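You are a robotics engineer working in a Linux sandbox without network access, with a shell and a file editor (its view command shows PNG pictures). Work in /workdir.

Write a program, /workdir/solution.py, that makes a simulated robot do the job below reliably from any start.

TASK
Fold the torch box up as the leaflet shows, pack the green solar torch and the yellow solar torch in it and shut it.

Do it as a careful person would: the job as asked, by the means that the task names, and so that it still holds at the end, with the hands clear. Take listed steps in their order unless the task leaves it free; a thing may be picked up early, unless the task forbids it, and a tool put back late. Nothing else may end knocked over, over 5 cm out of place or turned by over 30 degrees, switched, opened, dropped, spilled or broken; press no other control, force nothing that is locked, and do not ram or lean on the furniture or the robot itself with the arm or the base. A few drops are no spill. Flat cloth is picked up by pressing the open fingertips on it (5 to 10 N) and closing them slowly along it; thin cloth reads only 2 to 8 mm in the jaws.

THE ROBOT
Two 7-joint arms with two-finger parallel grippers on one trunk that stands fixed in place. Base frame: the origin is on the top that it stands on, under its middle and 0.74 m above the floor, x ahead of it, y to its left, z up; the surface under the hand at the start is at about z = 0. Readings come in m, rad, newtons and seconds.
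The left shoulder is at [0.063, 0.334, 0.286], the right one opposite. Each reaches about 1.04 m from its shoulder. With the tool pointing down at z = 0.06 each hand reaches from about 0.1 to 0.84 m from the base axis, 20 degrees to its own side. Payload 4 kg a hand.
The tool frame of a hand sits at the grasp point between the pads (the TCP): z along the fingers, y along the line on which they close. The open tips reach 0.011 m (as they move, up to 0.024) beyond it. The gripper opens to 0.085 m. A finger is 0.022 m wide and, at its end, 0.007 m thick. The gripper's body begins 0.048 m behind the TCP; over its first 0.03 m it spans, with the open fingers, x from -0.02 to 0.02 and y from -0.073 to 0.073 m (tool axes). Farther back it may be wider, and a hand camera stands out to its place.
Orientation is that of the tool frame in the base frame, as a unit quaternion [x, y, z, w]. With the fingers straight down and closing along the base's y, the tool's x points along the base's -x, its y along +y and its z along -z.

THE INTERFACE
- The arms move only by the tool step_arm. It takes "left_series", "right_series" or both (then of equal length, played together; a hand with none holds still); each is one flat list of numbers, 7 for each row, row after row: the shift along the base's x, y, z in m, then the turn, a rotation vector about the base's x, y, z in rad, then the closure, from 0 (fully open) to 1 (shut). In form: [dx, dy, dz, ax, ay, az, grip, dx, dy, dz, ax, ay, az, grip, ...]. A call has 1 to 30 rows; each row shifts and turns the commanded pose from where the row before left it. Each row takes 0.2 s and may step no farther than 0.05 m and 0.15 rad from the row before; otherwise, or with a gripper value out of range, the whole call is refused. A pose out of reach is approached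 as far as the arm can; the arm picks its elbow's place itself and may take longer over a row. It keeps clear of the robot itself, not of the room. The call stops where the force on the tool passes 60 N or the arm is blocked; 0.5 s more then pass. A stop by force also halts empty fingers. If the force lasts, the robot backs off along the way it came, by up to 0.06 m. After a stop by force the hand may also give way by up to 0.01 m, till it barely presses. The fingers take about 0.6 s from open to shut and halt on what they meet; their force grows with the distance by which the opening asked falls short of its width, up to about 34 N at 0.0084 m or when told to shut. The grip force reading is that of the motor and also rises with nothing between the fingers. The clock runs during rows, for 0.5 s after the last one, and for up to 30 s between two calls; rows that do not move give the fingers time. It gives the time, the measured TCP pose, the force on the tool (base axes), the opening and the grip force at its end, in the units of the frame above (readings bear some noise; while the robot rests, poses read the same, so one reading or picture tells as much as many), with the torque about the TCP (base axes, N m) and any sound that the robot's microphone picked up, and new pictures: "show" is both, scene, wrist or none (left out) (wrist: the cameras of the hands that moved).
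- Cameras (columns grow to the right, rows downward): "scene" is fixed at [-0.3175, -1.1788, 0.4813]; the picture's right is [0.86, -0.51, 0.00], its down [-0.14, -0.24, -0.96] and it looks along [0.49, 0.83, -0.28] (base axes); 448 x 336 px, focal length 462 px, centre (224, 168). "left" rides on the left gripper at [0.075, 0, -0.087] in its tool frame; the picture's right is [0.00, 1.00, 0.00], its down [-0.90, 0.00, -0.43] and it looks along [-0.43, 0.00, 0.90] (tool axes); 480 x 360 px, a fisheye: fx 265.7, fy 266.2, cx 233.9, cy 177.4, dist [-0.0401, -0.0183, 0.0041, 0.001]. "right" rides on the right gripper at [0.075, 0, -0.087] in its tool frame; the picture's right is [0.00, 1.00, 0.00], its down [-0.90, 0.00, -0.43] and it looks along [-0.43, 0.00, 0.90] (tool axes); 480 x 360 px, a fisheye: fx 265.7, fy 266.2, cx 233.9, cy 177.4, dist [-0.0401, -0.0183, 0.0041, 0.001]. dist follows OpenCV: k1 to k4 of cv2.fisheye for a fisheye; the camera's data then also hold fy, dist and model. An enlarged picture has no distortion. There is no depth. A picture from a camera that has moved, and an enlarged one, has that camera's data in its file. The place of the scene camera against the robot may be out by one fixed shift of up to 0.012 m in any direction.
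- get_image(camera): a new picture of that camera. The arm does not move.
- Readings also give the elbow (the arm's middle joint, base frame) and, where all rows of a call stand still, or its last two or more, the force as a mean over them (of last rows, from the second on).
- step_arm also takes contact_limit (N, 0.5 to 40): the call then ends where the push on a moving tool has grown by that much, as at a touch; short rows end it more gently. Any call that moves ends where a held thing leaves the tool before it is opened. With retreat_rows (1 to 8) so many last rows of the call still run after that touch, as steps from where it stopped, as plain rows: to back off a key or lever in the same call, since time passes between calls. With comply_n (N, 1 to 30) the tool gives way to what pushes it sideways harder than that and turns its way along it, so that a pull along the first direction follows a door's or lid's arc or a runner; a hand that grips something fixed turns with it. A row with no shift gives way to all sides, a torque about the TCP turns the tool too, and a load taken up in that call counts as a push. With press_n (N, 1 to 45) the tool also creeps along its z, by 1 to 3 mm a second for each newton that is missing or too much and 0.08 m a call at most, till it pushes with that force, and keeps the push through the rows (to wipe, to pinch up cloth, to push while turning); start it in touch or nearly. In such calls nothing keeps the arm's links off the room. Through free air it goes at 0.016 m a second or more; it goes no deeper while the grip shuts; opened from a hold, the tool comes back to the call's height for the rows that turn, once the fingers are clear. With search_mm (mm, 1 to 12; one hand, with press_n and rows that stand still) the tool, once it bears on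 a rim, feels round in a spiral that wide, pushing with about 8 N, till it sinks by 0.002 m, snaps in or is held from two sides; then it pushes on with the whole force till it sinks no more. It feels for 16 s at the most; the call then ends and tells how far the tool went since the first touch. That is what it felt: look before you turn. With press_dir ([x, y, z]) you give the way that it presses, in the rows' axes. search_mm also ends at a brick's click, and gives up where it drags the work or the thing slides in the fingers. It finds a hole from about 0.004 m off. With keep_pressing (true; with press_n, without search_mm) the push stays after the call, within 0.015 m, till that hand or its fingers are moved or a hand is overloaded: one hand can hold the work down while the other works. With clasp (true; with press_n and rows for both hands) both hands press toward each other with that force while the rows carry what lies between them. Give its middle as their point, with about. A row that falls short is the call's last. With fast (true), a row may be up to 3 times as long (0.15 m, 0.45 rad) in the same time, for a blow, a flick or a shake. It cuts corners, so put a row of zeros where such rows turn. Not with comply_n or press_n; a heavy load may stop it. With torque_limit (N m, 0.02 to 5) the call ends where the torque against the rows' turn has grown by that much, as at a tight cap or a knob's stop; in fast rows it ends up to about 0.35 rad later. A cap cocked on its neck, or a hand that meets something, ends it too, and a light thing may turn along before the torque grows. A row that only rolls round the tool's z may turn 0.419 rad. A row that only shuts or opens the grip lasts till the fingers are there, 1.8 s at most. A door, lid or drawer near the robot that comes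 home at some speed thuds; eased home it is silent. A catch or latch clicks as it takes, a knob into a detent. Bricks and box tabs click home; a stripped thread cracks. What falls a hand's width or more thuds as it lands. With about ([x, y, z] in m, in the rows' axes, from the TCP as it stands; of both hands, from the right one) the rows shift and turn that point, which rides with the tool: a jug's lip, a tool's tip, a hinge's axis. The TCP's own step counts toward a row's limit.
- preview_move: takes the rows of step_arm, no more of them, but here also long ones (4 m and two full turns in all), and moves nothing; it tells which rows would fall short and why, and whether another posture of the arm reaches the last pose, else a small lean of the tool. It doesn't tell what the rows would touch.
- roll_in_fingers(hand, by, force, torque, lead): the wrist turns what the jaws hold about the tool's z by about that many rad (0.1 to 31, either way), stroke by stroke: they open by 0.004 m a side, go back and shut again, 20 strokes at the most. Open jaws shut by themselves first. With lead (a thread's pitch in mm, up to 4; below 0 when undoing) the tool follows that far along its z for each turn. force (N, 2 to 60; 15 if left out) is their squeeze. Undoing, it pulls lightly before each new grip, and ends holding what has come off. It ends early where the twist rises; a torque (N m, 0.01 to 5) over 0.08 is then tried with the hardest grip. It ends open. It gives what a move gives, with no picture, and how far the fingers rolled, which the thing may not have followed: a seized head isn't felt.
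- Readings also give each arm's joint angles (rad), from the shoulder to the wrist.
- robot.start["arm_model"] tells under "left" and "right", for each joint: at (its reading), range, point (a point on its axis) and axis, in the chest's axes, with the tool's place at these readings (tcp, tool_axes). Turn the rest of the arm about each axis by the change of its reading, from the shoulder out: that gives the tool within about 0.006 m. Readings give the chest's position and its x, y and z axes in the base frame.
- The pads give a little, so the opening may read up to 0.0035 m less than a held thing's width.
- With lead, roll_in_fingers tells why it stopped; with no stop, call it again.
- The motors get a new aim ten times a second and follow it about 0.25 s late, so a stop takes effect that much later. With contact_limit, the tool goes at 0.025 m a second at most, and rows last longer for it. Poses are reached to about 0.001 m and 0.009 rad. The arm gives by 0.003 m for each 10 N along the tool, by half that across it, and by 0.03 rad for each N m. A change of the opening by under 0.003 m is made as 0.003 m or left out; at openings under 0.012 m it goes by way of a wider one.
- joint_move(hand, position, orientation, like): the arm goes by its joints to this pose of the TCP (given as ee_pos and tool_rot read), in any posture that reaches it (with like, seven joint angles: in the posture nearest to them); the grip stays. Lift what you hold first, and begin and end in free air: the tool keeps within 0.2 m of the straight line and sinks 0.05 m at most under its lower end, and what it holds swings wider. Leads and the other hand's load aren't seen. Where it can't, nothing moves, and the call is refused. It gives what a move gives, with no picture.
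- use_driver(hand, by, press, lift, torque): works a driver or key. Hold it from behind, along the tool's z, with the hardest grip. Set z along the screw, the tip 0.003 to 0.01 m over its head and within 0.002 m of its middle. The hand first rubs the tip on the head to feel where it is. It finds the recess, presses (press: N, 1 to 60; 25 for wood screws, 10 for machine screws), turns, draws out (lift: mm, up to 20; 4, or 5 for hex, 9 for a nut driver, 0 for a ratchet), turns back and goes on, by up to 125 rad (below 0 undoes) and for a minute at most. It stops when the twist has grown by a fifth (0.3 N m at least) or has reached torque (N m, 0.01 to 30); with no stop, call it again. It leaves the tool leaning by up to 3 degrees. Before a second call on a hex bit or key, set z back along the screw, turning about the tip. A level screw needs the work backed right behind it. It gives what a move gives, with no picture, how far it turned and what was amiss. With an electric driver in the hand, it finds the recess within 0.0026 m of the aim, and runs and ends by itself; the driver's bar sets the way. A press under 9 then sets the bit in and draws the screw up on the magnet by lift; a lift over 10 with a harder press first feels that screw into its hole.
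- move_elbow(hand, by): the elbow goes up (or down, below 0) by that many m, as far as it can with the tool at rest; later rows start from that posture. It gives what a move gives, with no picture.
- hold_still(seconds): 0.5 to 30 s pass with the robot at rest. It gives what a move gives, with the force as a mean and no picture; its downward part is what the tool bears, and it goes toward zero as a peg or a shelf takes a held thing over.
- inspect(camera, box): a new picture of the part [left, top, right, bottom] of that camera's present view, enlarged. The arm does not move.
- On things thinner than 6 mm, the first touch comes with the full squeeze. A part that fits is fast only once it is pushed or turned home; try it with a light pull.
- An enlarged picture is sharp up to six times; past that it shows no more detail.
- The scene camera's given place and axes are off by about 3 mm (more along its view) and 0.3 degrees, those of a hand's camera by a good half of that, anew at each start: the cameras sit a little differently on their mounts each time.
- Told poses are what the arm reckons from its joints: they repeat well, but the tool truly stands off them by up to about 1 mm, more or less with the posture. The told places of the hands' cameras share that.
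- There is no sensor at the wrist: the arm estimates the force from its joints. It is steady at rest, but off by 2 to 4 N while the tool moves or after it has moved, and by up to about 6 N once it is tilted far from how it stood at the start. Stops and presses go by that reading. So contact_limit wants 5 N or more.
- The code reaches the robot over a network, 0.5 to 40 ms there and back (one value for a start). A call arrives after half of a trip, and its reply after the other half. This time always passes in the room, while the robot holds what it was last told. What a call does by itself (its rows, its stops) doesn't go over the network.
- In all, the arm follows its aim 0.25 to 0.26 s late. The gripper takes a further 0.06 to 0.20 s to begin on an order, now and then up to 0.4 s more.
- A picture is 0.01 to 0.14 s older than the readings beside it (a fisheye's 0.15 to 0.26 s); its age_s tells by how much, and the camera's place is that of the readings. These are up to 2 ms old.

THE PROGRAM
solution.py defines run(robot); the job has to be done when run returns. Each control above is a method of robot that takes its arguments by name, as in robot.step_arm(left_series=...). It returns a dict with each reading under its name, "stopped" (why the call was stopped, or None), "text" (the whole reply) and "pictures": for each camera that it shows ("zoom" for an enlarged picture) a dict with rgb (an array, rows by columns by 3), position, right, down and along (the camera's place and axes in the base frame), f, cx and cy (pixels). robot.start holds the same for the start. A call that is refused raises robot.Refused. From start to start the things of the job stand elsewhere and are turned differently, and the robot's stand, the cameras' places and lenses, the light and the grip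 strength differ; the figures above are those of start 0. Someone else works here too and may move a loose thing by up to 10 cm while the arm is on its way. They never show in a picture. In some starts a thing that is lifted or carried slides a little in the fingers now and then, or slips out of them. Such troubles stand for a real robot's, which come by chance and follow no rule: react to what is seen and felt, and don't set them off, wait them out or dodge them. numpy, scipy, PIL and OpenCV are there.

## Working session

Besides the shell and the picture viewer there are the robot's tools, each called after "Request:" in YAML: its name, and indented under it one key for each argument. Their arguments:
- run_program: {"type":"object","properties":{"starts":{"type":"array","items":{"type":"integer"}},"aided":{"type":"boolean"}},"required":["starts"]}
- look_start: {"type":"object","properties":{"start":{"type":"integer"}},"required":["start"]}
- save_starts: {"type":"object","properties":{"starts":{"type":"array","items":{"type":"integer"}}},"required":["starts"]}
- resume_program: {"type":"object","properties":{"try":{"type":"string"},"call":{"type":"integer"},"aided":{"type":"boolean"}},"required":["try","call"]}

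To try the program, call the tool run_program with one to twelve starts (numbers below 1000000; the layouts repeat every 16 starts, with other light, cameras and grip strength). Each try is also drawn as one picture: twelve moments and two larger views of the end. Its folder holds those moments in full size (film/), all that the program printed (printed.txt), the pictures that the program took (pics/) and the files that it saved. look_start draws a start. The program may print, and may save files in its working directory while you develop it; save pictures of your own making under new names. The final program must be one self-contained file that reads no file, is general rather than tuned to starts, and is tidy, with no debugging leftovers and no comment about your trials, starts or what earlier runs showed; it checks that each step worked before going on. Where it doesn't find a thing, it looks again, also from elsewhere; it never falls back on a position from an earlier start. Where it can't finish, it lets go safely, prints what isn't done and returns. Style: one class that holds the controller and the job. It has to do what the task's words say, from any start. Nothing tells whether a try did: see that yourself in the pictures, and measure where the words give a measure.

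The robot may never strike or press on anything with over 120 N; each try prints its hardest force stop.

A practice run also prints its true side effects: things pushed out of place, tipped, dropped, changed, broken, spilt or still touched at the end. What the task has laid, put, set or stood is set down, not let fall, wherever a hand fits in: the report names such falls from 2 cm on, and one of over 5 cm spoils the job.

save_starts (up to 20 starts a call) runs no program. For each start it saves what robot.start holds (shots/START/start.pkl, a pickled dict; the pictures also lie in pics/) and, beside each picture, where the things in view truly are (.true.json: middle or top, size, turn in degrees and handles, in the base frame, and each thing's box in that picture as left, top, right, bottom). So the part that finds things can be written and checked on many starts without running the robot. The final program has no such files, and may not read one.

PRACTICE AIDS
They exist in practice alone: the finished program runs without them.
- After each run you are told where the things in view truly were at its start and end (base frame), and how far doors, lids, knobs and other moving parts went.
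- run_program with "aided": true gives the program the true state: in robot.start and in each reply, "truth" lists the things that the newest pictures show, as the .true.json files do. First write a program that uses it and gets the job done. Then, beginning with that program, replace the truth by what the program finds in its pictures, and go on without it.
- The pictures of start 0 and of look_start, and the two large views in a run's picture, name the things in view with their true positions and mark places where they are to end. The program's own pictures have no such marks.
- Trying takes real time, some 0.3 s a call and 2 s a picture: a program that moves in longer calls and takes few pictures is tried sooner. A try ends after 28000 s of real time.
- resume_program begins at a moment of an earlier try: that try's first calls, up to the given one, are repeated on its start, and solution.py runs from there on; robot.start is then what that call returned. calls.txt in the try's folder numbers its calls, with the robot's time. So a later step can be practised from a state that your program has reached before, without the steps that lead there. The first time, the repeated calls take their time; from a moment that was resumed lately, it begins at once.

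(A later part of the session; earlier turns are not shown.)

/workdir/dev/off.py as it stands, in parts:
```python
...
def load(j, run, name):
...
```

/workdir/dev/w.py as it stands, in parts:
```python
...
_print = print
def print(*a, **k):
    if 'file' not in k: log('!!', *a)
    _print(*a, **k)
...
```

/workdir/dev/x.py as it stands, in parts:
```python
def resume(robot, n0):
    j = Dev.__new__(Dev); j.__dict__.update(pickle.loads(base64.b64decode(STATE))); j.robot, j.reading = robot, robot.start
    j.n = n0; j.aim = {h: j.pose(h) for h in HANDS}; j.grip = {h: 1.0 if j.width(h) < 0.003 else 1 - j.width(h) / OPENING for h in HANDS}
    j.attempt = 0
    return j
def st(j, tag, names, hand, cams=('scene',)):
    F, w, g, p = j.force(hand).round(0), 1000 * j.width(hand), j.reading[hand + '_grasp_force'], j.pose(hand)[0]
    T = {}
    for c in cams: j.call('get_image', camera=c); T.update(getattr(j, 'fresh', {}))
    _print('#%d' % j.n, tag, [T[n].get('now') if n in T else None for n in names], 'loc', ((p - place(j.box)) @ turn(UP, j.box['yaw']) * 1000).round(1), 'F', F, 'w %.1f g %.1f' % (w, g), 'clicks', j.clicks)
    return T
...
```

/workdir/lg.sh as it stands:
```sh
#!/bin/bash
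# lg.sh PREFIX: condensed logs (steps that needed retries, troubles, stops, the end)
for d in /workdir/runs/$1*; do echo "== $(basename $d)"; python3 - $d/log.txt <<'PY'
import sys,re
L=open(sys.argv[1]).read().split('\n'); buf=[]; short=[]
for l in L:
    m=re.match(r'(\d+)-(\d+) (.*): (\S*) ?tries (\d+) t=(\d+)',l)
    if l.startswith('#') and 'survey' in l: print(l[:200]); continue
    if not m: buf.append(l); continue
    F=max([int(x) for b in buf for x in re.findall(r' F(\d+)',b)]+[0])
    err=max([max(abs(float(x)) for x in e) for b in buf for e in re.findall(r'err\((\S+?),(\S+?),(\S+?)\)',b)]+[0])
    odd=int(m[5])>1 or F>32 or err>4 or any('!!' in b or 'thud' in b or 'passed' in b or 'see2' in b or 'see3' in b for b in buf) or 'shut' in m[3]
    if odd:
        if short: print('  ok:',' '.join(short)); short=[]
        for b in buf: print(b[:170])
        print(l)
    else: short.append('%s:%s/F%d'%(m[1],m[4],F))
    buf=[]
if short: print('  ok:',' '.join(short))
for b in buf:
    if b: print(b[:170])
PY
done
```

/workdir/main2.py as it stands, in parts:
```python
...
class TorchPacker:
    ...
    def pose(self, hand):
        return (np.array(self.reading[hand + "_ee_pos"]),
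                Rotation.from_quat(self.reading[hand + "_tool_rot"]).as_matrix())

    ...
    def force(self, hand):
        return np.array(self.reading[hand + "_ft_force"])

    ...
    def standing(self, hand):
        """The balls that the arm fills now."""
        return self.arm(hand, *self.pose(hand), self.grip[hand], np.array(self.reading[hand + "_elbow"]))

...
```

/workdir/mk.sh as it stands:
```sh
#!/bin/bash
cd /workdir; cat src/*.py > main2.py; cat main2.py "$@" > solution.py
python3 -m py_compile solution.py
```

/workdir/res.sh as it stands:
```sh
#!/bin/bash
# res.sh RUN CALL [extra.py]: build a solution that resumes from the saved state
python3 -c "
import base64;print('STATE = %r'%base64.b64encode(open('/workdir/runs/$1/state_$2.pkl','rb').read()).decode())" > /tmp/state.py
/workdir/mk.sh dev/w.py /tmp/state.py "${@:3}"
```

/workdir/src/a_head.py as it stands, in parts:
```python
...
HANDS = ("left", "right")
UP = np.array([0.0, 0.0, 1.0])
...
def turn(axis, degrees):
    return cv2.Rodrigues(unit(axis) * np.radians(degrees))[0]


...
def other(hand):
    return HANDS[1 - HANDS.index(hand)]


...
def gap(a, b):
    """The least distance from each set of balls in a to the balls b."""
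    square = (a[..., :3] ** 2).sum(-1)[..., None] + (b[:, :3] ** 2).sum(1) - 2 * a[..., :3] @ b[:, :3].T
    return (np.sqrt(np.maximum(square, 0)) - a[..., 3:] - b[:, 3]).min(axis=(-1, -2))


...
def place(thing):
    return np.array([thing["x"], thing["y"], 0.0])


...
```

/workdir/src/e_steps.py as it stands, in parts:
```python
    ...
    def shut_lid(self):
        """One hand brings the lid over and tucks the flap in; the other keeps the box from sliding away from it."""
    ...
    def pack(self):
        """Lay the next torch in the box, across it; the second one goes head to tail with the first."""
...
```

Request:
run_program:
  starts: [23,25,26,27,29,30]
  aided: true

```text
start 23: the program ran to its end; ended at 1109 s after 461 calls; force stops 0; side effects: none; picture: runs/056_start23/film.png
truly, at the start (base frame, m): torch box middle [0.097, -0.155, 0.001], turned -177.0 degrees; green solar torch middle [0.186, -0.618, 0.024], turned 62.0 degrees; torch box inside top [0.097, -0.156, 0.002], turned -177.0 degrees; yellow solar torch middle [0.03, 0.169, 0.024], turned 95.0 degrees; solar lid middle [0.067, -0.95, 0.005], turned 90.0 degrees; mirror cone middle [-0.063, -0.95, 0.009], turned 90.0 degrees; lantern globe middle [-0.063, -1.07, 0.03], turned 90.0 degrees; torch box lid flap middle [0.113, -0.488, 0.001], turned to -0.0 degrees (shut 90.0, open 0.0); torch box left front ear middle [0.228, -0.039, 0.001], turned to -0.0 degrees (shut 90.0, open 0.0); torch box left side middle [0.234, -0.148, 0.001], turned to 0.0 degrees (shut 90.0, open 0.0)
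truly, at the end (base frame, m): torch box wall top middle [0.243, 0.227, 0.067], turned to 86.8 degrees (shut 90.0, open 0.0); torch box front wall middle [0.243, 0.23, 0.034], turned to 89.6 degrees (shut 90.0, open 0.0); torch box inner wall middle [0.243, 0.224, 0.035], turned to 92.6 degrees (shut 90.0, open 0.0)
truly, parts that move: torch box lid flap turns from 90 (shut) to 0 (open) degrees: -0 at the start, -0 to 99.5 on the way, 89.3 at the end; torch box left front ear turns from 90 (shut) to 0 (open) degrees: -0 at the start, -59 to 150 on the way, 89.6 at the end; torch box left side turns from 90 (shut) to 0 (open) degrees: 0 at the start, 0 to 157.9 on the way, 89.3 at the end; torch box left lid wing turns from 90 (shut) to 0 (open) degrees: 0 at the start, 0 to 157.4 on the way, 90.4 at the end; torch box lid turns from 90 (shut) to 0 (open) degrees: 0 at the start, -1.6 to 90.9 on the way, 90.9 at the end; torch box left back ear turns from 90 (shut) to 0 (open) degrees: 0 at the start, -58.9 to 148.7 on the way, 89.6 at the end; torch box inner wall turns from 90 (shut) to 0 (open) degrees: -0 at the start, -1.5 to 106.3 on the way, 92.6 at the end; torch box wall top turns from 90 (shut) to 0 (open) degrees: -0 at the start, -1.6 to 100.3 on the way, 86.8 at the end
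The box is folded, packed and shut.

start 25: the program ran to its end; ended at 1222 s after 501 calls; force stops 1, the hardest at 70 N; side effects: none; picture: runs/056_start25/film.png
truly, at the start (base frame, m): torch box middle [0.267, -0.111, 0.001], turned 180.0 degrees; green solar torch middle [0.152, -0.587, 0.024], turned 118.0 degrees; torch box inside top [0.267, -0.112, 0.002], turned 180.0 degrees; yellow solar torch middle [0.235, 0.121, 0.024], turned 108.0 degrees; torch box left side middle [0.403, -0.112, 0.001], turned to -0.0 degrees (shut 90.0, open 0.0); torch box left front ear middle [0.403, -0.002, 0.001], turned to -0.0 degrees (shut 90.0, open 0.0); torch box left back ear middle [0.402, -0.221, 0.001], turned to -0.0 degrees (shut 90.0, open 0.0); torch box front wall middle [0.267, 0.004, 0.001], turned to -0.0 degrees (shut 90.0, open 0.0); torch box wall top middle [0.267, 0.04, 0.001], turned to -0.0 degrees (shut 90.0, open 0.0); torch box back wall middle [0.266, -0.226, 0.001], turned to -0.0 degrees (shut 90.0, open 0.0); torch box inner wall middle [0.268, 0.075, 0.001], turned to -0.0 degrees (shut 90.0, open 0.0); torch box left lid wing middle [0.391, -0.342, 0.001], turned to -0.0 degrees (shut 90.0, open 0.0); torch box lid middle [0.265, -0.338, 0.001], turned to 0.0 degrees (shut 90.0, open 0.0); torch box right side middle [0.13, -0.11, 0.001], turned to 0.0 degrees (shut 90.0, open 0.0); torch box right front ear middle [0.131, -0.001, 0.001], turned to 0.0 degrees (shut 90.0, open 0.0); mirror cone middle [0.037, -0.95, 0.009], turned 90.0 degrees
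truly, at the end (base frame, m): torch box middle [0.215, 0.252, 0.001], turned -147.0 degrees; green solar torch middle [0.205, 0.265, 0.026], turned 123.0 degrees; torch box inside top [0.216, 0.251, 0.002], turned -147.0 degrees; yellow solar torch middle [0.24, 0.213, 0.026], turned -57.0 degrees; torch box left side middle [0.302, 0.309, 0.034], turned to 89.5 degrees (shut 90.0, open 0.0); torch box wall top middle [0.171, 0.319, 0.067], turned to 87.0 degrees (shut 90.0, open 0.0); torch box front wall middle [0.17, 0.321, 0.034], turned to 89.6 degrees (shut 90.0, open 0.0); torch box inner wall middle [0.173, 0.317, 0.035], turned to 92.3 degrees (shut 90.0, open 0.0); solar lid middle [0.167, -0.95, 0.005], turned 90.0 degrees; torch box left lid wing middle [0.367, 0.203, 0.133], turned to 88.2 degrees (shut 90.0, open 0.0); torch box right front ear middle [0.109, 0.278, 0.034], turned to 89.6 degrees (shut 90.0, open 0.0); torch box left back ear middle [0.321, 0.225, 0.034], turned to 88.2 degrees (shut 90.0, open 0.0)
truly, parts that move: torch box left side turns from 90 (shut) to 0 (open) degrees: -0 at the start, -0 to 157.4 on the way, 89.5 at the end; torch box left front ear turns from 90 (shut) to 0 (open) degrees: -0 at the start, -57.1 to 148.6 on the way, 89.6 at the end; torch box left back ear turns from 90 (shut) to 0 (open) degrees: -0 at the start, -57 to 149.4 on the way, 88.2 at the end; torch box front wall turns from 90 (shut) to 0 (open) degrees: -0 at the start, -0 to 90.4 on the way, 89.6 at the end; torch box wall top turns from 90 (shut) to 0 (open) degrees: -0 at the start, -0 to 100.7 on the way, 87 at the end; torch box back wall turns from 90 (shut) to 0 (open) degrees: -0 at the start, -0.6 to 90.4 on the way, 43.1 at the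 end; torch box inner wall turns from 90 (shut) to 0 (open) degrees: -0 at the start, -1.6 to 106.6 on the way, 92.3 at the end; torch box left lid wing turns from 90 (shut) to 0 (open) degrees: -0 at the start, -0 to 158.1 on the way, 88.2 at the end
While trying to shut the lid: something is in the way of the right hand.
While trying to shut the lid: the left hand was stopped in row 18 (left hand): the force on the tool passed its limit at 70 N (the readings are from after the stop); the commanded pose is now the measured one.
The box is folded, packed and shut.

start 26: the program ran to its end; ended at 1072 s after 442 calls; force stops 0; side effects: none; picture: runs/056_start26/film.png
truly, at the start (base frame, m): torch box middle [0.202, -0.167, 0.001], turned 164.0 degrees; green solar torch middle [0.169, -0.559, 0.024], turned 66.0 degrees; torch box inside top [0.202, -0.168, 0.002], turned 164.0 degrees; yellow solar torch middle [0.2, 0.168, 0.024], turned 64.0 degrees; torch box left front ear middle [0.363, -0.099, 0.001], turned to -0.0 degrees (shut 90.0, open 0.0); torch box lid flap middle [0.111, -0.488, 0.001], turned to -0.0 degrees (shut 90.0, open 0.0); torch box left side middle [0.334, -0.204, 0.001], turned to 0.0 degrees (shut 90.0, open 0.0); torch box inner wall middle [0.253, 0.012, 0.001], turned to -0.0 degrees (shut 90.0, open 0.0); torch box left lid wing middle [0.26, -0.423, 0.001], turned to 0.0 degrees (shut 90.0, open 0.0); torch box wall top middle [0.243, -0.022, 0.001], turned to -0.0 degrees (shut 90.0, open 0.0); torch box front wall middle [0.233, -0.056, 0.001], turned to -0.0 degrees (shut 90.0, open 0.0); torch box lid middle [0.14, -0.385, 0.001], turned to 0.0 degrees (shut 90.0, open 0.0); solar lid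 middle [0.167, -0.95, 0.005], turned 90.0 degrees; mirror cone middle [0.037, -0.95, 0.009], turned 90.0 degrees
truly, at the end (base frame, m): torch box middle [0.244, 0.147, 0.001], turned -180.0 degrees; green solar torch middle [0.238, 0.167, 0.026], turned 89.0 degrees; torch box inside top [0.244, 0.146, 0.002], turned -180.0 degrees; yellow solar torch middle [0.321, -0.64, 0.024], turned 0.0 degrees; torch box wall top middle [0.244, 0.227, 0.067], turned to 86.6 degrees (shut 90.0, open 0.0); solar lid middle [0.167, -0.95, 0.005], turned 90.0 degrees; torch box inner wall middle [0.244, 0.224, 0.035], turned to 92.8 degrees (shut 90.0, open 0.0)
truly, parts that move: torch box left front ear turns from 90 (shut) to 0 (open) degrees: -0 at the start, -54.9 to 149.8 on the way, 89.6 at the end; torch box lid flap turns from 90 (shut) to 0 (open) degrees: -0 at the start, -0 to 98.4 on the way, 55 at the end; torch box left side turns from 90 (shut) to 0 (open) degrees: 0 at the start, 0 to 156.8 on the way, 89.6 at the end; torch box inner wall turns from 90 (shut) to 0 (open) degrees: -0 at the start, -1 to 108.7 on the way, 92.8 at the end; torch box left lid wing turns from 90 (shut) to 0 (open) degrees: 0 at the start, 0 to 158.8 on the way, 90.1 at the end; torch box wall top turns from 90 (shut) to 0 (open) degrees: -0 at the start, -0 to 101.3 on the way, 86.6 at the end; torch box front wall turns from 90 (shut) to 0 (open) degrees: -0 at the start, -0.1 to 90.4 on the way, 89.6 at the end; torch box lid turns from 90 (shut) to 0 (open) degrees: 0 at the start, -1.4 to 21.4 on the way, 7.1 at the end
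While trying to pack the second torch: the right hand was short of its aim.
While trying to pack the second torch: the right hand was short of its aim.
While trying to pack the second torch: the right hand was short of its aim.
While trying to pack the second torch: the right hand was short of its aim.
While trying to pack the second torch: the right hand was short of its aim.
While trying to pack the second torch: the right hand was short of its aim.
Not done: the robot could not pack the second torch, and the steps after that are left.

start 27: the program ran to its end; ended at 1131 s after 463 calls; force stops 0; side effects: none; picture: runs/056_start27/film.png
truly, at the start (base frame, m): torch box middle [0.215, -0.152, 0.001], turned 159.0 degrees; green solar torch middle [0.229, -0.552, 0.024], turned 100.0 degrees; torch box inside top [0.215, -0.153, 0.002], turned 159.0 degrees; yellow solar torch middle [0.178, 0.194, 0.024], turned 112.0 degrees; torch box left front ear middle [0.382, -0.1, 0.001], turned to -0.0 degrees (shut 90.0, open 0.0); torch box wall top middle [0.27, -0.012, 0.001], turned to -0.0 degrees (shut 90.0, open 0.0); torch box inner wall middle [0.283, 0.021, 0.001], turned to -0.0 degrees (shut 90.0, open 0.0); torch box front wall middle [0.257, -0.044, 0.001], turned to -0.0 degrees (shut 90.0, open 0.0); torch box left side middle [0.343, -0.202, 0.001], turned to 0.0 degrees (shut 90.0, open 0.0); torch box right front ear middle [0.128, 0.0, 0.001], turned to -0.0 degrees (shut 90.0, open 0.0); torch box left lid wing middle [0.248, -0.413, 0.001], turned to 0.0 degrees (shut 90.0, open 0.0); torch box left back ear middle [0.303, -0.303, 0.001], turned to 0.0 degrees (shut 90.0, open 0.0); torch box right side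 middle [0.088, -0.102, 0.001], turned to -0.0 degrees (shut 90.0, open 0.0); torch box back wall middle [0.173, -0.259, 0.001], turned to -0.0 degrees (shut 90.0, open 0.0); torch box right back ear middle [0.049, -0.204, 0.001], turned to 0.0 degrees (shut 90.0, open 0.0); torch box lid flap middle [0.094, -0.463, 0.001], turned to -0.0 degrees (shut 90.0, open 0.0)
truly, at the end (base frame, m): solar lid middle [0.167, -0.95, 0.005], turned 90.0 degrees; torch box wall top middle [0.228, 0.227, 0.067], turned to 85.0 degrees (shut 90.0, open 0.0); torch box inner wall middle [0.228, 0.224, 0.035], turned to 94.4 degrees (shut 90.0, open 0.0)
truly, parts that move: torch box left front ear turns from 90 (shut) to 0 (open) degrees: -0 at the start, -60.5 to 150.1 on the way, 89.6 at the end; torch box wall top turns from 90 (shut) to 0 (open) degrees: -0 at the start, -0 to 99.7 on the way, 85 at the end; torch box inner wall turns from 90 (shut) to 0 (open) degrees: -0 at the start, -0.2 to 107 on the way, 94.4 at the end; torch box front wall turns from 90 (shut) to 0 (open) degrees: -0 at the start, -0 to 90.4 on the way, 89.6 at the end; torch box left side turns from 90 (shut) to 0 (open) degrees: 0 at the start, 0 to 158.3 on the way, 89.3 at the end; torch box right front ear turns from 90 (shut) to 0 (open) degrees: -0 at the start, -60.1 to 151.1 on the way, 89.6 at the end; torch box left lid wing turns from 90 (shut) to 0 (open) degrees: 0 at the start, 0 to 156.9 on the way, 89.9 at the end; torch box left back ear turns from 90 (shut) to 0 (open) degrees: 0 at the start, -60.4 to 147.7 on the way, 90 at the end
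The box is folded, packed and shut.

start 29: the program ran to its end; ended at 1331 s after 541 calls; force stops 0; side effects: none; picture: runs/056_start29/film.png
truly, at the start (base frame, m): torch box middle [0.256, -0.193, 0.001], turned 161.0 degrees; green solar torch middle [0.195, -0.542, 0.024], turned 100.0 degrees; torch box inside top [0.255, -0.194, 0.002], turned 161.0 degrees; yellow solar torch middle [0.175, 0.198, 0.024], turned 79.0 degrees; torch box inner wall middle [0.316, -0.018, 0.001], turned to -0.0 degrees (shut 90.0, open 0.0); torch box wall top middle [0.305, -0.051, 0.001], turned to -0.0 degrees (shut 90.0, open 0.0); torch box front wall middle [0.293, -0.084, 0.001], turned to -0.0 degrees (shut 90.0, open 0.0); torch box left front ear middle [0.42, -0.134, 0.001], turned to -0.0 degrees (shut 90.0, open 0.0); torch box left side middle [0.385, -0.238, 0.001], turned to -0.0 degrees (shut 90.0, open 0.0); torch box right front ear middle [0.163, -0.045, 0.001], turned to -0.0 degrees (shut 90.0, open 0.0); torch box left lid wing middle [0.299, -0.452, 0.001], turned to 0.0 degrees (shut 90.0, open 0.0); torch box right side middle [0.127, -0.148, 0.001], turned to -0.0 degrees (shut 90.0, open 0.0); torch box left back ear middle [0.349, -0.341, 0.001], turned to 0.0 degrees (shut 90.0, open 0.0); torch box back wall middle [0.218, -0.302, 0.001], turned to -0.0 degrees (shut 90.0, open 0.0); torch box lid flap middle [0.147, -0.509, 0.001], turned to -0.0 degrees (shut 90.0, open 0.0); torch box lid middle [0.182, -0.407, 0.001], turned to 0.0 degrees (shut 90.0, open 0.0)
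truly, at the end (base frame, m): torch box middle [0.236, 0.254, 0.001], turned -149.0 degrees; green solar torch middle [0.224, 0.268, 0.026], turned 119.0 degrees; torch box inside top [0.236, 0.253, 0.002], turned -149.0 degrees; yellow solar torch middle [0.258, 0.215, 0.026], turned -60.0 degrees; torch box wall top middle [0.195, 0.323, 0.067], turned to 86.5 degrees (shut 90.0, open 0.0); torch box left side middle [0.325, 0.307, 0.034], turned to 89.3 degrees (shut 90.0, open 0.0); torch box front wall middle [0.193, 0.325, 0.034], turned to 89.6 degrees (shut 90.0, open 0.0); torch box inner wall middle [0.196, 0.32, 0.035], turned to 92.9 degrees (shut 90.0, open 0.0); solar lid middle [0.167, -0.95, 0.005], turned 90.0 degrees; torch box right front ear middle [0.131, 0.285, 0.034], turned to 89.6 degrees (shut 90.0, open 0.0); torch box left lid wing middle [0.381, 0.207, 0.133], turned to 88.3 degrees (shut 90.0, open 0.0); torch box left back ear middle [0.341, 0.223, 0.034], turned to 87.7 degrees (shut 90.0, open 0.0)
truly, parts that move: torch box inner wall turns from 90 (shut) to 0 (open) degrees: -0 at the start, -0.2 to 108.1 on the way, 92.9 at the end; torch box wall top turns from 90 (shut) to 0 (open) degrees: -0 at the start, -0 to 100.7 on the way, 86.5 at the end; torch box front wall turns from 90 (shut) to 0 (open) degrees: -0 at the start, -0.7 to 90.4 on the way, 89.6 at the end; torch box left front ear turns from 90 (shut) to 0 (open) degrees: -0 at the start, -57 to 149.4 on the way, 89.6 at the end; torch box left side turns from 90 (shut) to 0 (open) degrees: -0 at the start, -0 to 157.4 on the way, 89.3 at the end; torch box right front ear turns from 90 (shut) to 0 (open) degrees: -0 at the start, -64.8 to 151 on the way, 89.6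 at the end; torch box left lid wing turns from 90 (shut) to 0 (open) degrees: 0 at the start, 0 to 157.1 on the way, 88.3 at the end; torch box right side turns from 90 (shut) to 0 (open) degrees: -0 at the start, -0 to 159.6 on the way, 89.1 at the end
While trying to shut the lid: something is in the way of the right hand.
While trying to shut the lid: something is in the way of the left hand.
The box is folded, packed and shut.

start 30: the program ran to its end; ended at 1268 s after 527 calls; force stops 0; side effects: none; picture: runs/056_start30/film.png
truly, at the start (base frame, m): torch box middle [0.096, -0.156, 0.001], turned 0.0 degrees; green solar torch middle [0.235, 0.359, 0.024], turned -76.0 degrees; torch box inside top [0.096, -0.155, 0.002], turned 0.0 degrees; yellow solar torch middle [0.267, -0.432, 0.024], turned -123.0 degrees; box leaflet middle [0.475, -0.033, 0.133], turned -98.0 degrees; torch box right front ear middle [0.232, -0.266, 0.001], turned to -0.0 degrees (shut 90.0, open 0.0); torch box right back ear middle [0.233, -0.048, 0.001], turned to 0.0 degrees (shut 90.0, open 0.0)
truly, at the end (base frame, m): torch box middle [0.23, -0.146, 0.001], turned 0.0 degrees; green solar torch middle [0.232, -0.164, 0.026], turned -91.0 degrees; torch box inside top [0.23, -0.145, 0.002], turned 0.0 degrees; yellow solar torch middle [0.229, -0.104, 0.026], turned 91.0 degrees; mirror cone middle [0.313, 0.7, 0.009], turned -90.0 degrees; solar lid middle [0.183, 0.7, 0.005], turned -90.0 degrees; lantern globe middle [0.313, 0.82, 0.03], turned -90.0 degrees; lantern foot middle [0.263, 0.96, 0.02], turned -90.0 degrees; torch box wall top middle [0.23, -0.227, 0.067], turned to 86.9 degrees (shut 90.0, open 0.0); torch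 box front wall middle [0.23, -0.229, 0.034], turned to 89.6 degrees (shut 90.0, open 0.0); torch box inner wall middle [0.23, -0.224, 0.035], turned to 92.5 degrees (shut 90.0, open 0.0); torch box lid flap middle [0.23, -0.22, 0.036], turned to 87.6 degrees (shut 90.0, open 0.0)
truly, parts that move: torch box right front ear turns from 90 (shut) to 0 (open) degrees: -0 at the start, -54.3 to 150 on the way, 89.6 at the end; torch box right back ear turns from 90 (shut) to 0 (open) degrees: 0 at the start, -54.3 to 150.2 on the way, 89.5 at the end; torch box right lid wing turns from 90 (shut) to 0 (open) degrees: 0 at the start, 0 to 156.1 on the way, 90.1 at the end; torch box right side turns from 90 (shut) to 0 (open) degrees: -0 at the start, -0 to 156.7 on the way, 89.9 at the end; torch box inner wall turns from 90 (shut) to 0 (open) degrees: -0 at the start, -1.6 to 106.1 on the way, 92.5 at the end; torch box wall top turns from 90 (shut) to 0 (open) degrees: -0 at the start, -0 to 101.4 on the way, 86.9 at the end; torch box lid flap turns from 90 (shut) to 0 (open) degrees: -0 at the start, -0 to 98.8 on the way, 87.6 at the end; torch box lid turns from 90 (shut) to 0 (open) degrees: 0 at the start, -1.6 to 92.4 on the way, 92.4 at the end
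The box is folded, packed and shut.
```

```bash
cd /workdir; ./lg.sh 056 | cut -c1-150; grep -h pry runs/056*/log.txt | cut -d' ' -f6- | tr '\n' ';'
```

```text
== 056_start23
#37 survey (0.095,-0.155,-177.4) err(-1.5,0.5,-0.4) tilt 0 table [-0.04  -0.202  0.   ] torches [array([  0.184,  -0.62 , 151.5  ]), array([   0.028, 
  ok: 37:l27/F18 70:l26/F18 116:r30/F3 135:l19/F5 173:l30/F5 190:r21/F3 225:l18/F22 261:r30/F13 287:r30/F13 315:l29/F15 359:r20/F18 390:/F5 412:/F5
  #457 see1 (0.243,0.151,-179.0) err(-1.2,3.5,-0.0) tilt 0 bw=88/90 lid=87/91 flap=88/89 rbe=87/90 lbe=87/90 ag 0.975 F5
430-457 shut the lid: l24 tries 1 t=1098
!! The box is folded, packed and shut.
== 056_start25
#37 survey (0.268,-0.111,-180.3) err(0.7,-0.1,-0.3) tilt 0 table [ 0.064 -0.2    0.   ] torches [array([   0.152,   -0.586, -151.5  ]), array([   0.23
  ok: 37:r30/F16 90:l30/F15 118:r30/F2 137:l17/F3 170:l30/F2 185:r21/F3
   [234] pry 2.1/-1.3 1.9 3.3 -1.1
   [238] stop: stopped in row 30 (left hand): the held thing left the tool; the commanded pose is now the measured one
  #258 see1 (0.267,-0.065,177.0) err(1.4,-0.3,0.0) tilt 0 fw=90/90 wt=90/86 iw=90/93 rfe=87/90 lfe=87/90 ag 0.982 F25
   [282] heard: click, click
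  #290 see1 (0.268,-0.065,177.0) err(1.6,-0.3,-0.0) tilt 0 ag 0.981 F24
218-290 roll the front wall into its slots: l24 tries 2 t=670
  ok: 290:r30/F13 316:r30/F15 357:l25/F15 385:r19/F20 416:/F3 438:/F4
   [471] stop: stopped in row 2 (right hand): the force on the tool changed by as much as was asked; the commanded pose now l
!! While trying to shut the lid: something is in the way of the right hand.
  #479 see1 (0.230,0.148,-180.0) err(1.0,1.5,-0.0) tilt 0 bw=39/43 lid=36/33 rw=92/93 lw=87/90 ag 0.955 F4
   [490] stop: stopped in row 18 (left hand): the force on the tool passed its limit at 70 N (the readings are from after the
!! While trying to shut the lid: the left hand was stopped in row 18 (left hand): the force on the tool passed its limit at 70 N (the readings are fro
  #499 see1 (0.273,0.154,-149.4) err(58.4,-97.6,-2.4) tilt 0 bw=83/43 lid=94/33 flap=88/55 rw=92/90 lw=87/88 ag 0.949 F6
457-499 shut the lid: l23 tries 3 t=1212
!! The box is folded, packed and shut.
== 056_start26
#37 survey (0.202,-0.166,164.0) err(-0.4,0.8,0.0) tilt 0 table [ 0.06 -0.2   0.  ] torches [array([  0.168,  -0.561, 156.   ]), array([  0.201,   0.17
  ok: 37:r29/F15 90:l19/F16 118:r30/F4 178:l30/F4 199:l30/F3 215:r21/F3 234:l25/F25 270:r30/F11 295:r30/F11 325:l29/F14 377:r18/F18 413:/F3
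!! While trying to pack the second torch: the right hand was short of its aim.
!! While trying to pack the second torch: the right hand was short of its aim.
!! While trying to pack the second torch: the right hand was short of its aim.
!! While trying to pack the second torch: the right hand was short of its aim.
!! While trying to pack the second torch: the right hand was short of its aim.
!! While trying to pack the second torch: the right hand was short of its aim.
433-441 pack the second torch:  tries 6 t=1071
!! Not done: the robot could not pack the second torch, and the steps after that are left.
== 056_start27
#37 survey (0.214,-0.153,158.4) err(-0.7,-0.5,-0.6) tilt 0 table [ 0.06  -0.202  0.   ] torches [array([   0.229,   -0.552, -169.5  ]), array([   0.17
  ok: 37:r30/F17 67:l22/F21 96:r30/F5 129:l30/F3 150:l30/F3 192:r21/F3 225:l24/F17 262:r30/F10 288:r30/F17 329:l29/F14 359:r20/F23 393:/F4 415:/F3
  #461 see1 (0.228,0.148,179.8) err(-0.2,1.1,-0.2) tilt 0 bw=87/88 lid=89/92 flap=88/88 rbe=87/90 lbe=87/90 ag 0.978 F3
434-461 shut the lid: l22 tries 1 t=1122
!! The box is folded, packed and shut.
== 056_start29
#37 survey (0.256,-0.192,160.9) err(-0.2,1.3,-0.1) tilt 0 table [ 0.06  -0.197  0.   ] torches [array([   0.197,   -0.539, -169.5  ]), array([  0.177,
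  ok: 37:r30/F16 86:l29/F18 116:r30/F4 148:l30/F4 185:l30/F3 200:r18/F4 221:l22/F19
   [273] pry 1.4/-1.5 2.9 3.9
  #282 see1 (0.277,-0.052,-177.1) err(0.6,0.3,-0.1) tilt 0 flap=23/56 ag 0.977 F13
  #299 see1 (0.277,-0.052,-177.0) err(0.8,0.1,-0.0) tilt 0 flap=20/59 ag 0.978 F12
  #317 see1 (0.277,-0.052,-177.1) err(0.9,1.0,-0.1) tilt 0 flap=22/59 ag 0.980 F13
  #334 see1 (0.277,-0.052,-177.1) err(1.0,0.8,-0.1) tilt 0 ag 0.978 F12
   [340] pin 10N lean 0
  #351 see1 (0.277,-0.052,-177.1) err(1.3,0.9,-0.1) tilt 0 flap=62/59 ag 0.975 F11
258-351 crease the flap: r30 tries 5 t=822
  ok: 351:r30/F13 378:l24/F11 421:r19/F24 452:/F5 474:/F5
   [507] stop: stopped in row 2 (right hand): the force on the tool changed by as much as was asked; the commanded pose now l
!! While trying to shut the lid: something is in the way of the right hand.
  #515 see1 (0.245,0.151,179.4) err(1.0,1.3,-0.6) tilt 0 bw=39/43 lid=37/33 lw=88/90 ag 0.951 F3
   [528] stop: stopped in row 3 (left hand): the force on the tool changed by as much as was asked; the commanded pose now li
!! While trying to shut the lid: something is in the way of the left hand.
  #539 see1 (0.277,0.176,-149.6) err(40.8,-77.5,-0.6) tilt 0 bw=85/45 lid=92/37 flap=88/60 rw=92/90 lw=88/88 ag 0.967 F4
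494-539 shut the lid: l24 tries 3 t=1322
!! The box is folded, packed and shut.
== 056_start30
#38 survey (0.096,-0.154,-0.4) err(0.1,2.2,-0.4) tilt 0 table [ 0.293 -0.05   0.   ] torches [array([ 0.236,  0.36 , 15.   ]), array([  0.268,  -0.43 
  ok: 38:l26/F19 89:r27/F20 158:l30/F4 176:r28/F4 208:r17/F4 243:l24/F4 278:r21/F19 329:l30/F14 356:l30/F13 383:r25/F19 429:l19/F21 462:/F4 484:/F3
  #524 see1 (0.230,-0.145,0.1) err(-0.1,0.6,0.1) tilt 0 bw=87/88 lid=88/92 flap=88/88 rbe=87/90 ag 0.978 F4
502-524 shut the lid: r23 tries 1 t=1259
!! The box is folded, packed and shut.
1.4/-1.5 3.0 3.9;1.3/-1.5 1.5 1.7 3.2 3.3;1.5/-1.7 3.0 0.5;2.4/-0.1 3.3 3.1;-0.1/-0.1 1.0 2.3 3.9 3.4;-0.5/-1.5 1.0 2.3 3.4 3.1;0.3/0.1 0.6 1.4 2.9 3.4;0.7/-1.2 2.3 3.8 4.2;2.1/-1.3 1.9 3.3 -1.1;0.4/-1.9 2.0 3.4 3.3;1.7/-1.9 1.9 1.8 3.2 4.5;1.5/-1.2 3.0 4.5;2.1/-1.8 2.9 3.3;0.4/-1.7 1.1 1.7 3.3 4.8;3.1/-1.6 2.6 4.1 -0.2;2.1/-1.7 2.8 4.3 4.6;-0.2/0.9 0.5 1.9 3.1 2.8;1.0/-2.0 1.2 2.7 4.2 4.0;1.4/-1.5 1.1 2.6 4.1 4.0;3.6/-1.7 3.3 2.9 2.9 4.5 5.6;2.1/-1.7 3.6 -1.4;2.9/-1.8 3.0 3.3 4.7 4.6;0.8/-1.6 1.4 2.9 3.9;3.1/-1.5 3.2 2.6 2.8 4.3 4.8;0.5/-1.1 2.0 3.1 3.0;2.9/-2.0 3.1 2.6 4.1 5.6;2.5/-1.7 1.9 3.0 0.2;1.4/-1.5 2.9 3.9;0.1/-0.1 0.5 1.8 3.3 3.3;0.9/-2.0 2.4 4.0 3.6;0.6/-1.0 2.1 3.6 3.4;1.4/-1.1 2.9 4.3;2.4/-1.4 3.9 -1.9;1.5/-1.5 1.4 2.5 4.0 3.8;0.7/-1.2 1.8 3.3 3.3;2.5/-1.0 4.0 4.1;
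```

```bash
cd /workdir; cat > /tmp/e.py <<'EOF'
def run(robot):
    j = resume(robot, 433)
    call = j.call
    def c(name, **a):
        r = call(name, **a)
        if 'out of reach' in r['text'] or r['stopped']:
            _print(name, {k: np.reshape(v, (-1, 7)).sum(0) for k, v in a.items() if 'series' in k}); _print(r['text'][:900])
        return r
    j.call = c
    for h in HANDS: _print(h, j.pose(h)[0], j.pose(h)[1][:, 0], j.reading[h + '_joint angles'], j.reading[h + '_elbow'])
    try: j.pack()
    except Trouble as t: _print(t)
    for h in HANDS: _print(h, j.pose(h)[0], j.pose(h)[1][:, 0], j.reading[h + '_joint angles'], j.reading[h + '_elbow'])
    _print(robot.start.keys())
EOF
./res.sh 056_start26 433 dev/x.py /tmp/e.py; python3 -c "
import pickle;s=pickle.load(open('shots/0/start.pkl','rb'));print(s['arm_model']['right']['range'])"; ls runs/056_start25/film
```

```text
[[-3.05433, 3.05433], [-2.19911, 2.19911], [-3.05433, 3.05433], [0.03491, 2.53073], [-3.05433, 3.05433], [-2.04204, 2.04204], [-3.05433, 3.05433]]
00_0s.png
01_47s.png
02_102s.png
03_132s.png
04_199s.png
05_283s.png
06_406s.png
07_577s.png
08_795s.png
09_929s.png
10_1087s.png
11_1222s.png
```

Request:
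resume_program:
  try: "056_start26"
  call: 433
  aided: true

```text
start 26: the program ran to its end; ended at 1060 s after 1 calls; force stops 0; side effects: none; picture: runs/057_start26/film.png
truly, at the start (base frame, m): torch box middle [0.202, -0.167, 0.001], turned 164.0 degrees; green solar torch middle [0.169, -0.559, 0.024], turned 66.0 degrees; torch box inside top [0.202, -0.168, 0.002], turned 164.0 degrees; yellow solar torch middle [0.2, 0.168, 0.024], turned 64.0 degrees; torch box left front ear middle [0.363, -0.099, 0.001], turned to -0.0 degrees (shut 90.0, open 0.0); torch box lid flap middle [0.111, -0.488, 0.001], turned to -0.0 degrees (shut 90.0, open 0.0); torch box left side middle [0.334, -0.204, 0.001], turned to 0.0 degrees (shut 90.0, open 0.0); torch box inner wall middle [0.253, 0.012, 0.001], turned to -0.0 degrees (shut 90.0, open 0.0); torch box left lid wing middle [0.26, -0.423, 0.001], turned to 0.0 degrees (shut 90.0, open 0.0); torch box wall top middle [0.243, -0.022, 0.001], turned to -0.0 degrees (shut 90.0, open 0.0); torch box front wall middle [0.233, -0.056, 0.001], turned to -0.0 degrees (shut 90.0, open 0.0); torch box lid middle [0.14, -0.385, 0.001], turned to 0.0 degrees (shut 90.0, open 0.0); solar lid middle [0.167, -0.95, 0.005], turned 90.0 degrees; mirror cone middle [0.037, -0.95, 0.009], turned 90.0 degrees
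truly, at the end (base frame, m): torch box middle [0.244, 0.147, 0.001], turned -180.0 degrees; green solar torch middle [0.238, 0.167, 0.026], turned 89.0 degrees; torch box inside top [0.244, 0.146, 0.002], turned -180.0 degrees; yellow solar torch middle [0.321, -0.64, 0.024], turned 0.0 degrees; torch box wall top middle [0.244, 0.227, 0.067], turned to 86.6 degrees (shut 90.0, open 0.0); torch box left front ear middle [0.318, 0.227, 0.034], turned to 89.6 degrees (shut 90.0, open 0.0); torch box front wall middle [0.244, 0.229, 0.034], turned to 89.6 degrees (shut 90.0, open 0.0); torch box lid flap middle [0.245, -0.107, 0.168], turned to 55.0 degrees (shut 90.0, open 0.0); torch box inner wall middle [0.244, 0.224, 0.035], turned to 92.8 degrees (shut 90.0, open 0.0)
truly, parts that move: torch box left front ear turns from 90 (shut) to 0 (open) degrees: -0 at the start, -54.9 to 149.8 on the way, 89.6 at the end; torch box lid flap turns from 90 (shut) to 0 (open) degrees: -0 at the start, -0 to 98.4 on the way, 55 at the end; torch box left side turns from 90 (shut) to 0 (open) degrees: 0 at the start, 0 to 156.8 on the way, 89.6 at the end; torch box inner wall turns from 90 (shut) to 0 (open) degrees: -0 at the start, -1 to 108.7 on the way, 92.8 at the end; torch box left lid wing turns from 90 (shut) to 0 (open) degrees: 0 at the start, 0 to 158.8 on the way, 90.1 at the end; torch box wall top turns from 90 (shut) to 0 (open) degrees: -0 at the start, -0 to 101.3 on the way, 86.6 at the end; torch box front wall turns from 90 (shut) to 0 (open) degrees: -0 at the start, -0.1 to 90.4 on the way, 89.6 at the end; torch box lid turns from 90 (shut) to 0 (open) degrees: 0 at the start, -1.4 to 21.4 on the way, 7.1 at the end
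left [0.303 0.621 0.22 ] [ 0.644  0.765 -0.004] [-0.637, 0.269, 0.302, 1.854, -0.093, 1.038, 0.106] [0.1481, 0.4019, 0.6909]
right [0.284 0.103 0.291] [-0.985  0.003  0.171] [-1.969, -0.527, -2.754, 1.241, -0.321, 1.525, 2.347] [0.1259, -0.126, 0.6481]
step_arm {'right_series': array([ 0.036, -0.757, -0.171, -0.13 , -0.168, -1.561,  4.   ])}
time: 1059.7
left_ee_pos: [0.3035, 0.6203, 0.22]
left_tool_rot: [0.907, 0.422, -0.002, 0.001]
left_ft_force: [-0.8, -1.6, -2.1]
left_ft_torque: [0.3, -0.2, 0.14]
left_grip_width: 0.0
left_grasp_force: 33.5
left_joint angles: [-0.637, 0.269, 0.302, 1.854, -0.093, 1.038, 0.106]
left_elbow: [0.1481, 0.4019, 0.6909]
right_ee_pos: [0.3146, -0.5416, 0.1458]
right_tool_rot: [0.658, 0.753, -0.012, -0.013]
right_ft_force: [0.6, -0.4, 0.0]
right_ft_torque: [-0.07, 0.26, 0.07]
right_grip_width: 0.0724
right_grasp_force: 0.2
right_joint angles: [-3.063, -0.52, -2.019, 2.07, -0.553, 0.927, 3.056]
right_elbow: [0.2719, -0.2992, 0.648]
right hand out of reach, approached as far as the arm can: row 19 (row 19: joint 1, 7 at its end (1 is at the shoulder); short by 0.039 m and 0.052 rad)
right joints allow a turn about the tool's z of: [6.283, 0.0]
chest position: [0.0001, 0.0001, 0.2857]
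chest axes: [[1
the right hand was short of its aim
left [0.303 0.62  0.22 ] [ 0.644  0.765 -0.004] [-0.637, 0.269, 0.302, 1.854, -0.093, 1.038, 0.106] [0.1481, 0.4019, 0.6909]
right [ 0.315 -0.542  0.146] [-0.134  0.991  0.004] [-3.063, -0.52, -2.019, 2.07, -0.553, 0.927, 3.056] [0.2719, -0.2992, 0.648]
dict_keys(['stopped', 'text', 'time', 'left_ee_pos', 'left_tool_rot', 'left_ft_force', 'left_ft_torque', 'left_grip_width', 'left_grasp_force', 'left_joint angles', 'left_elbow', 'right_ee_pos', 'right_tool_rot', 'right_ft_force', 'right_ft_torque', 'right_grip_width', 'right_grasp_force', 'right_joint angles', 'right_elbow', 'chest position', 'chest axes', 'taken', 'truth', 'pictures', 'arm_model'])
```

```bash
cd /workdir; cat > /tmp/e.py <<'EOF'
def run(robot):
    j = resume(robot, 457)
    names = ['back wall', 'lid', 'flap']
    lower = j.lower
    def low(hand, *keys):
        st(j, 'before', names, hand); _print(hand, 'goal', ((keys[-1][0] - place(j.box)) @ turn(UP, j.box['yaw']) * 1000).round(), keys[-1][1], j.reading[hand + '_joint angles'], j.reading[hand + '_elbow'])
        try: lower(hand, *keys)
        except Trouble:
            _print(j.reading['stopped']); st(j, 'stopped', names, hand, ('scene', 'left', 'right')); _print(j.force(other(hand)), gap(j.standing('left'), j.standing('right'))); raise
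    j.lower = low
    try: j.shut_lid()
    except Trouble as t: _print(t)
EOF
./res.sh 056_start25 457 dev/x.py /tmp/e.py
```

```text
(no output)
```

Request:
resume_program:
  try: "056_start25"
  call: 457
  aided: true

```text
start 25: the program ran to its end; ended at 1123 s after 19 calls; force stops 0; side effects: twin box lid is still touched; twin box back is still touched; picture: runs/058_start25/film.png
truly, at the start (base frame, m): torch box middle [0.267, -0.111, 0.001], turned 180.0 degrees; green solar torch middle [0.152, -0.587, 0.024], turned 118.0 degrees; torch box inside top [0.267, -0.112, 0.002], turned 180.0 degrees; yellow solar torch middle [0.235, 0.121, 0.024], turned 108.0 degrees; torch box left side middle [0.403, -0.112, 0.001], turned to -0.0 degrees (shut 90.0, open 0.0); torch box left front ear middle [0.403, -0.002, 0.001], turned to -0.0 degrees (shut 90.0, open 0.0); torch box left back ear middle [0.402, -0.221, 0.001], turned to -0.0 degrees (shut 90.0, open 0.0); torch box front wall middle [0.267, 0.004, 0.001], turned to -0.0 degrees (shut 90.0, open 0.0); torch box wall top middle [0.267, 0.04, 0.001], turned to -0.0 degrees (shut 90.0, open 0.0); torch box back wall middle [0.266, -0.226, 0.001], turned to -0.0 degrees (shut 90.0, open 0.0); torch box inner wall middle [0.268, 0.075, 0.001], turned to -0.0 degrees (shut 90.0, open 0.0); torch box left lid wing middle [0.391, -0.342, 0.001], turned to -0.0 degrees (shut 90.0, open 0.0); torch box lid middle [0.265, -0.338, 0.001], turned to 0.0 degrees (shut 90.0, open 0.0); torch box right side middle [0.13, -0.11, 0.001], turned to 0.0 degrees (shut 90.0, open 0.0); torch box right front ear middle [0.131, -0.001, 0.001], turned to 0.0 degrees (shut 90.0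, open 0.0); mirror cone middle [0.037, -0.95, 0.009], turned 90.0 degrees
truly, at the end (base frame, m): green solar torch middle [0.226, 0.167, 0.026], turned 91.0 degrees; yellow solar torch middle [0.231, 0.104, 0.026], turned -90.0 degrees; torch box back wall middle [0.23, 0.065, 0.034], turned to 90.4 degrees (shut 90.0, open 0.0); torch box lid flap middle [0.229, 0.229, 0.128], turned to 55.5 degrees (shut 90.0, open 0.0); torch box lid middle [0.229, 0.135, 0.104], turned to 61.3 degrees (shut 90.0, open 0.0); torch box left back ear middle [0.304, 0.068, 0.034], turned to 90.0 degrees (shut 90.0, open 0.0); torch box left lid wing middle [0.329, 0.151, 0.084], turned to 90.0 degrees (shut 90.0, open 0.0); torch box wall top middle [0.229, 0.227, 0.067], turned to 87.0 degrees (shut 90.0, open 0.0); torch box right lid wing middle [0.131, 0.15, 0.084], turned to 92.9 degrees (shut 90.0, open 0.0); torch box left side middle [0.333, 0.147, 0.034], turned to 89.4 degrees (shut 90.0, open 0.0); torch box right side middle [0.125, 0.147, 0.034], turned to 89.1 degrees (shut 90.0, open 0.0); torch box front wall middle [0.229, 0.229, 0.034], turned to 89.6 degrees (shut 90.0, open 0.0)
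truly, parts that move: torch box left side turns from 90 (shut) to 0 (open) degrees: -0 at the start, -0 to 157.4 on the way, 89.4 at the end; torch box left front ear turns from 90 (shut) to 0 (open) degrees: -0 at the start, -57.1 to 148.6 on the way, 89.6 at the end; torch box left back ear turns from 90 (shut) to 0 (open) degrees: -0 at the start, -57 to 149.4 on the way, 90 at the end; torch box front wall turns from 90 (shut) to 0 (open) degrees: -0 at the start, -0 to 90.4 on the way, 89.6 at the end; torch box wall top turns from 90 (shut) to 0 (open) degrees: -0 at the start, -0 to 100.7 on the way, 87 at the end; torch box back wall turns from 90 (shut) to 0 (open) degrees: -0 at the start, -0.6 to 90.4 on the way, 90.4 at the end; torch box inner wall turns from 90 (shut) to 0 (open) degrees: -0 at the start, -1.6 to 106.6 on the way, 92.3 at the end; torch box left lid wing turns from 90 (shut) to 0 (open) degrees: -0 at the start, -0 to 158.1 on the way, 90 at the end
#466 before [33.5, 6.1, 55.8] loc [-69.4 327.9 208. ] F [-1. -2.  1.] w 0.0 g 19.2 clicks 2
left goal [-70. 328. 137.] [[ 0.001 -1.    -0.   ]
 [-0.951 -0.001  0.309]
 [-0.309 -0.    -0.951]] [1.089, 0.953, -0.312, 0.738, 0.333, 1.773, 0.272] [0.2229, 0.029, 0.531]
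#472 before [90.3, 61.4, 55.5] loc [  1.8  99.5 119.1] F [-2. -1.  0.] w 0.0 g 18.9 clicks 2
right goal [  0. 100.  52.] [[-1.    -0.001 -0.   ]
 [-0.001  0.94   0.342]
 [-0.     0.342 -0.94 ]] [0.688, 0.417, -0.428, 2.192, 0.026, 0.265, 2.061] [0.194, -0.228, 0.671]
stopped in row 2 (right hand): the force on the tool changed by as much as was asked; the commanded pose now lies on the row's line, as far along as the tool got
#476 stopped [90.4, 61.3, 55.5] loc [ 1.5 99.  80.5] F [ 0. -0.  1.] w 0.0 g 18.5 clicks 2
[-1.3 -2.1  1. ] 0.06862078033883486
something is in the way of the right hand
```

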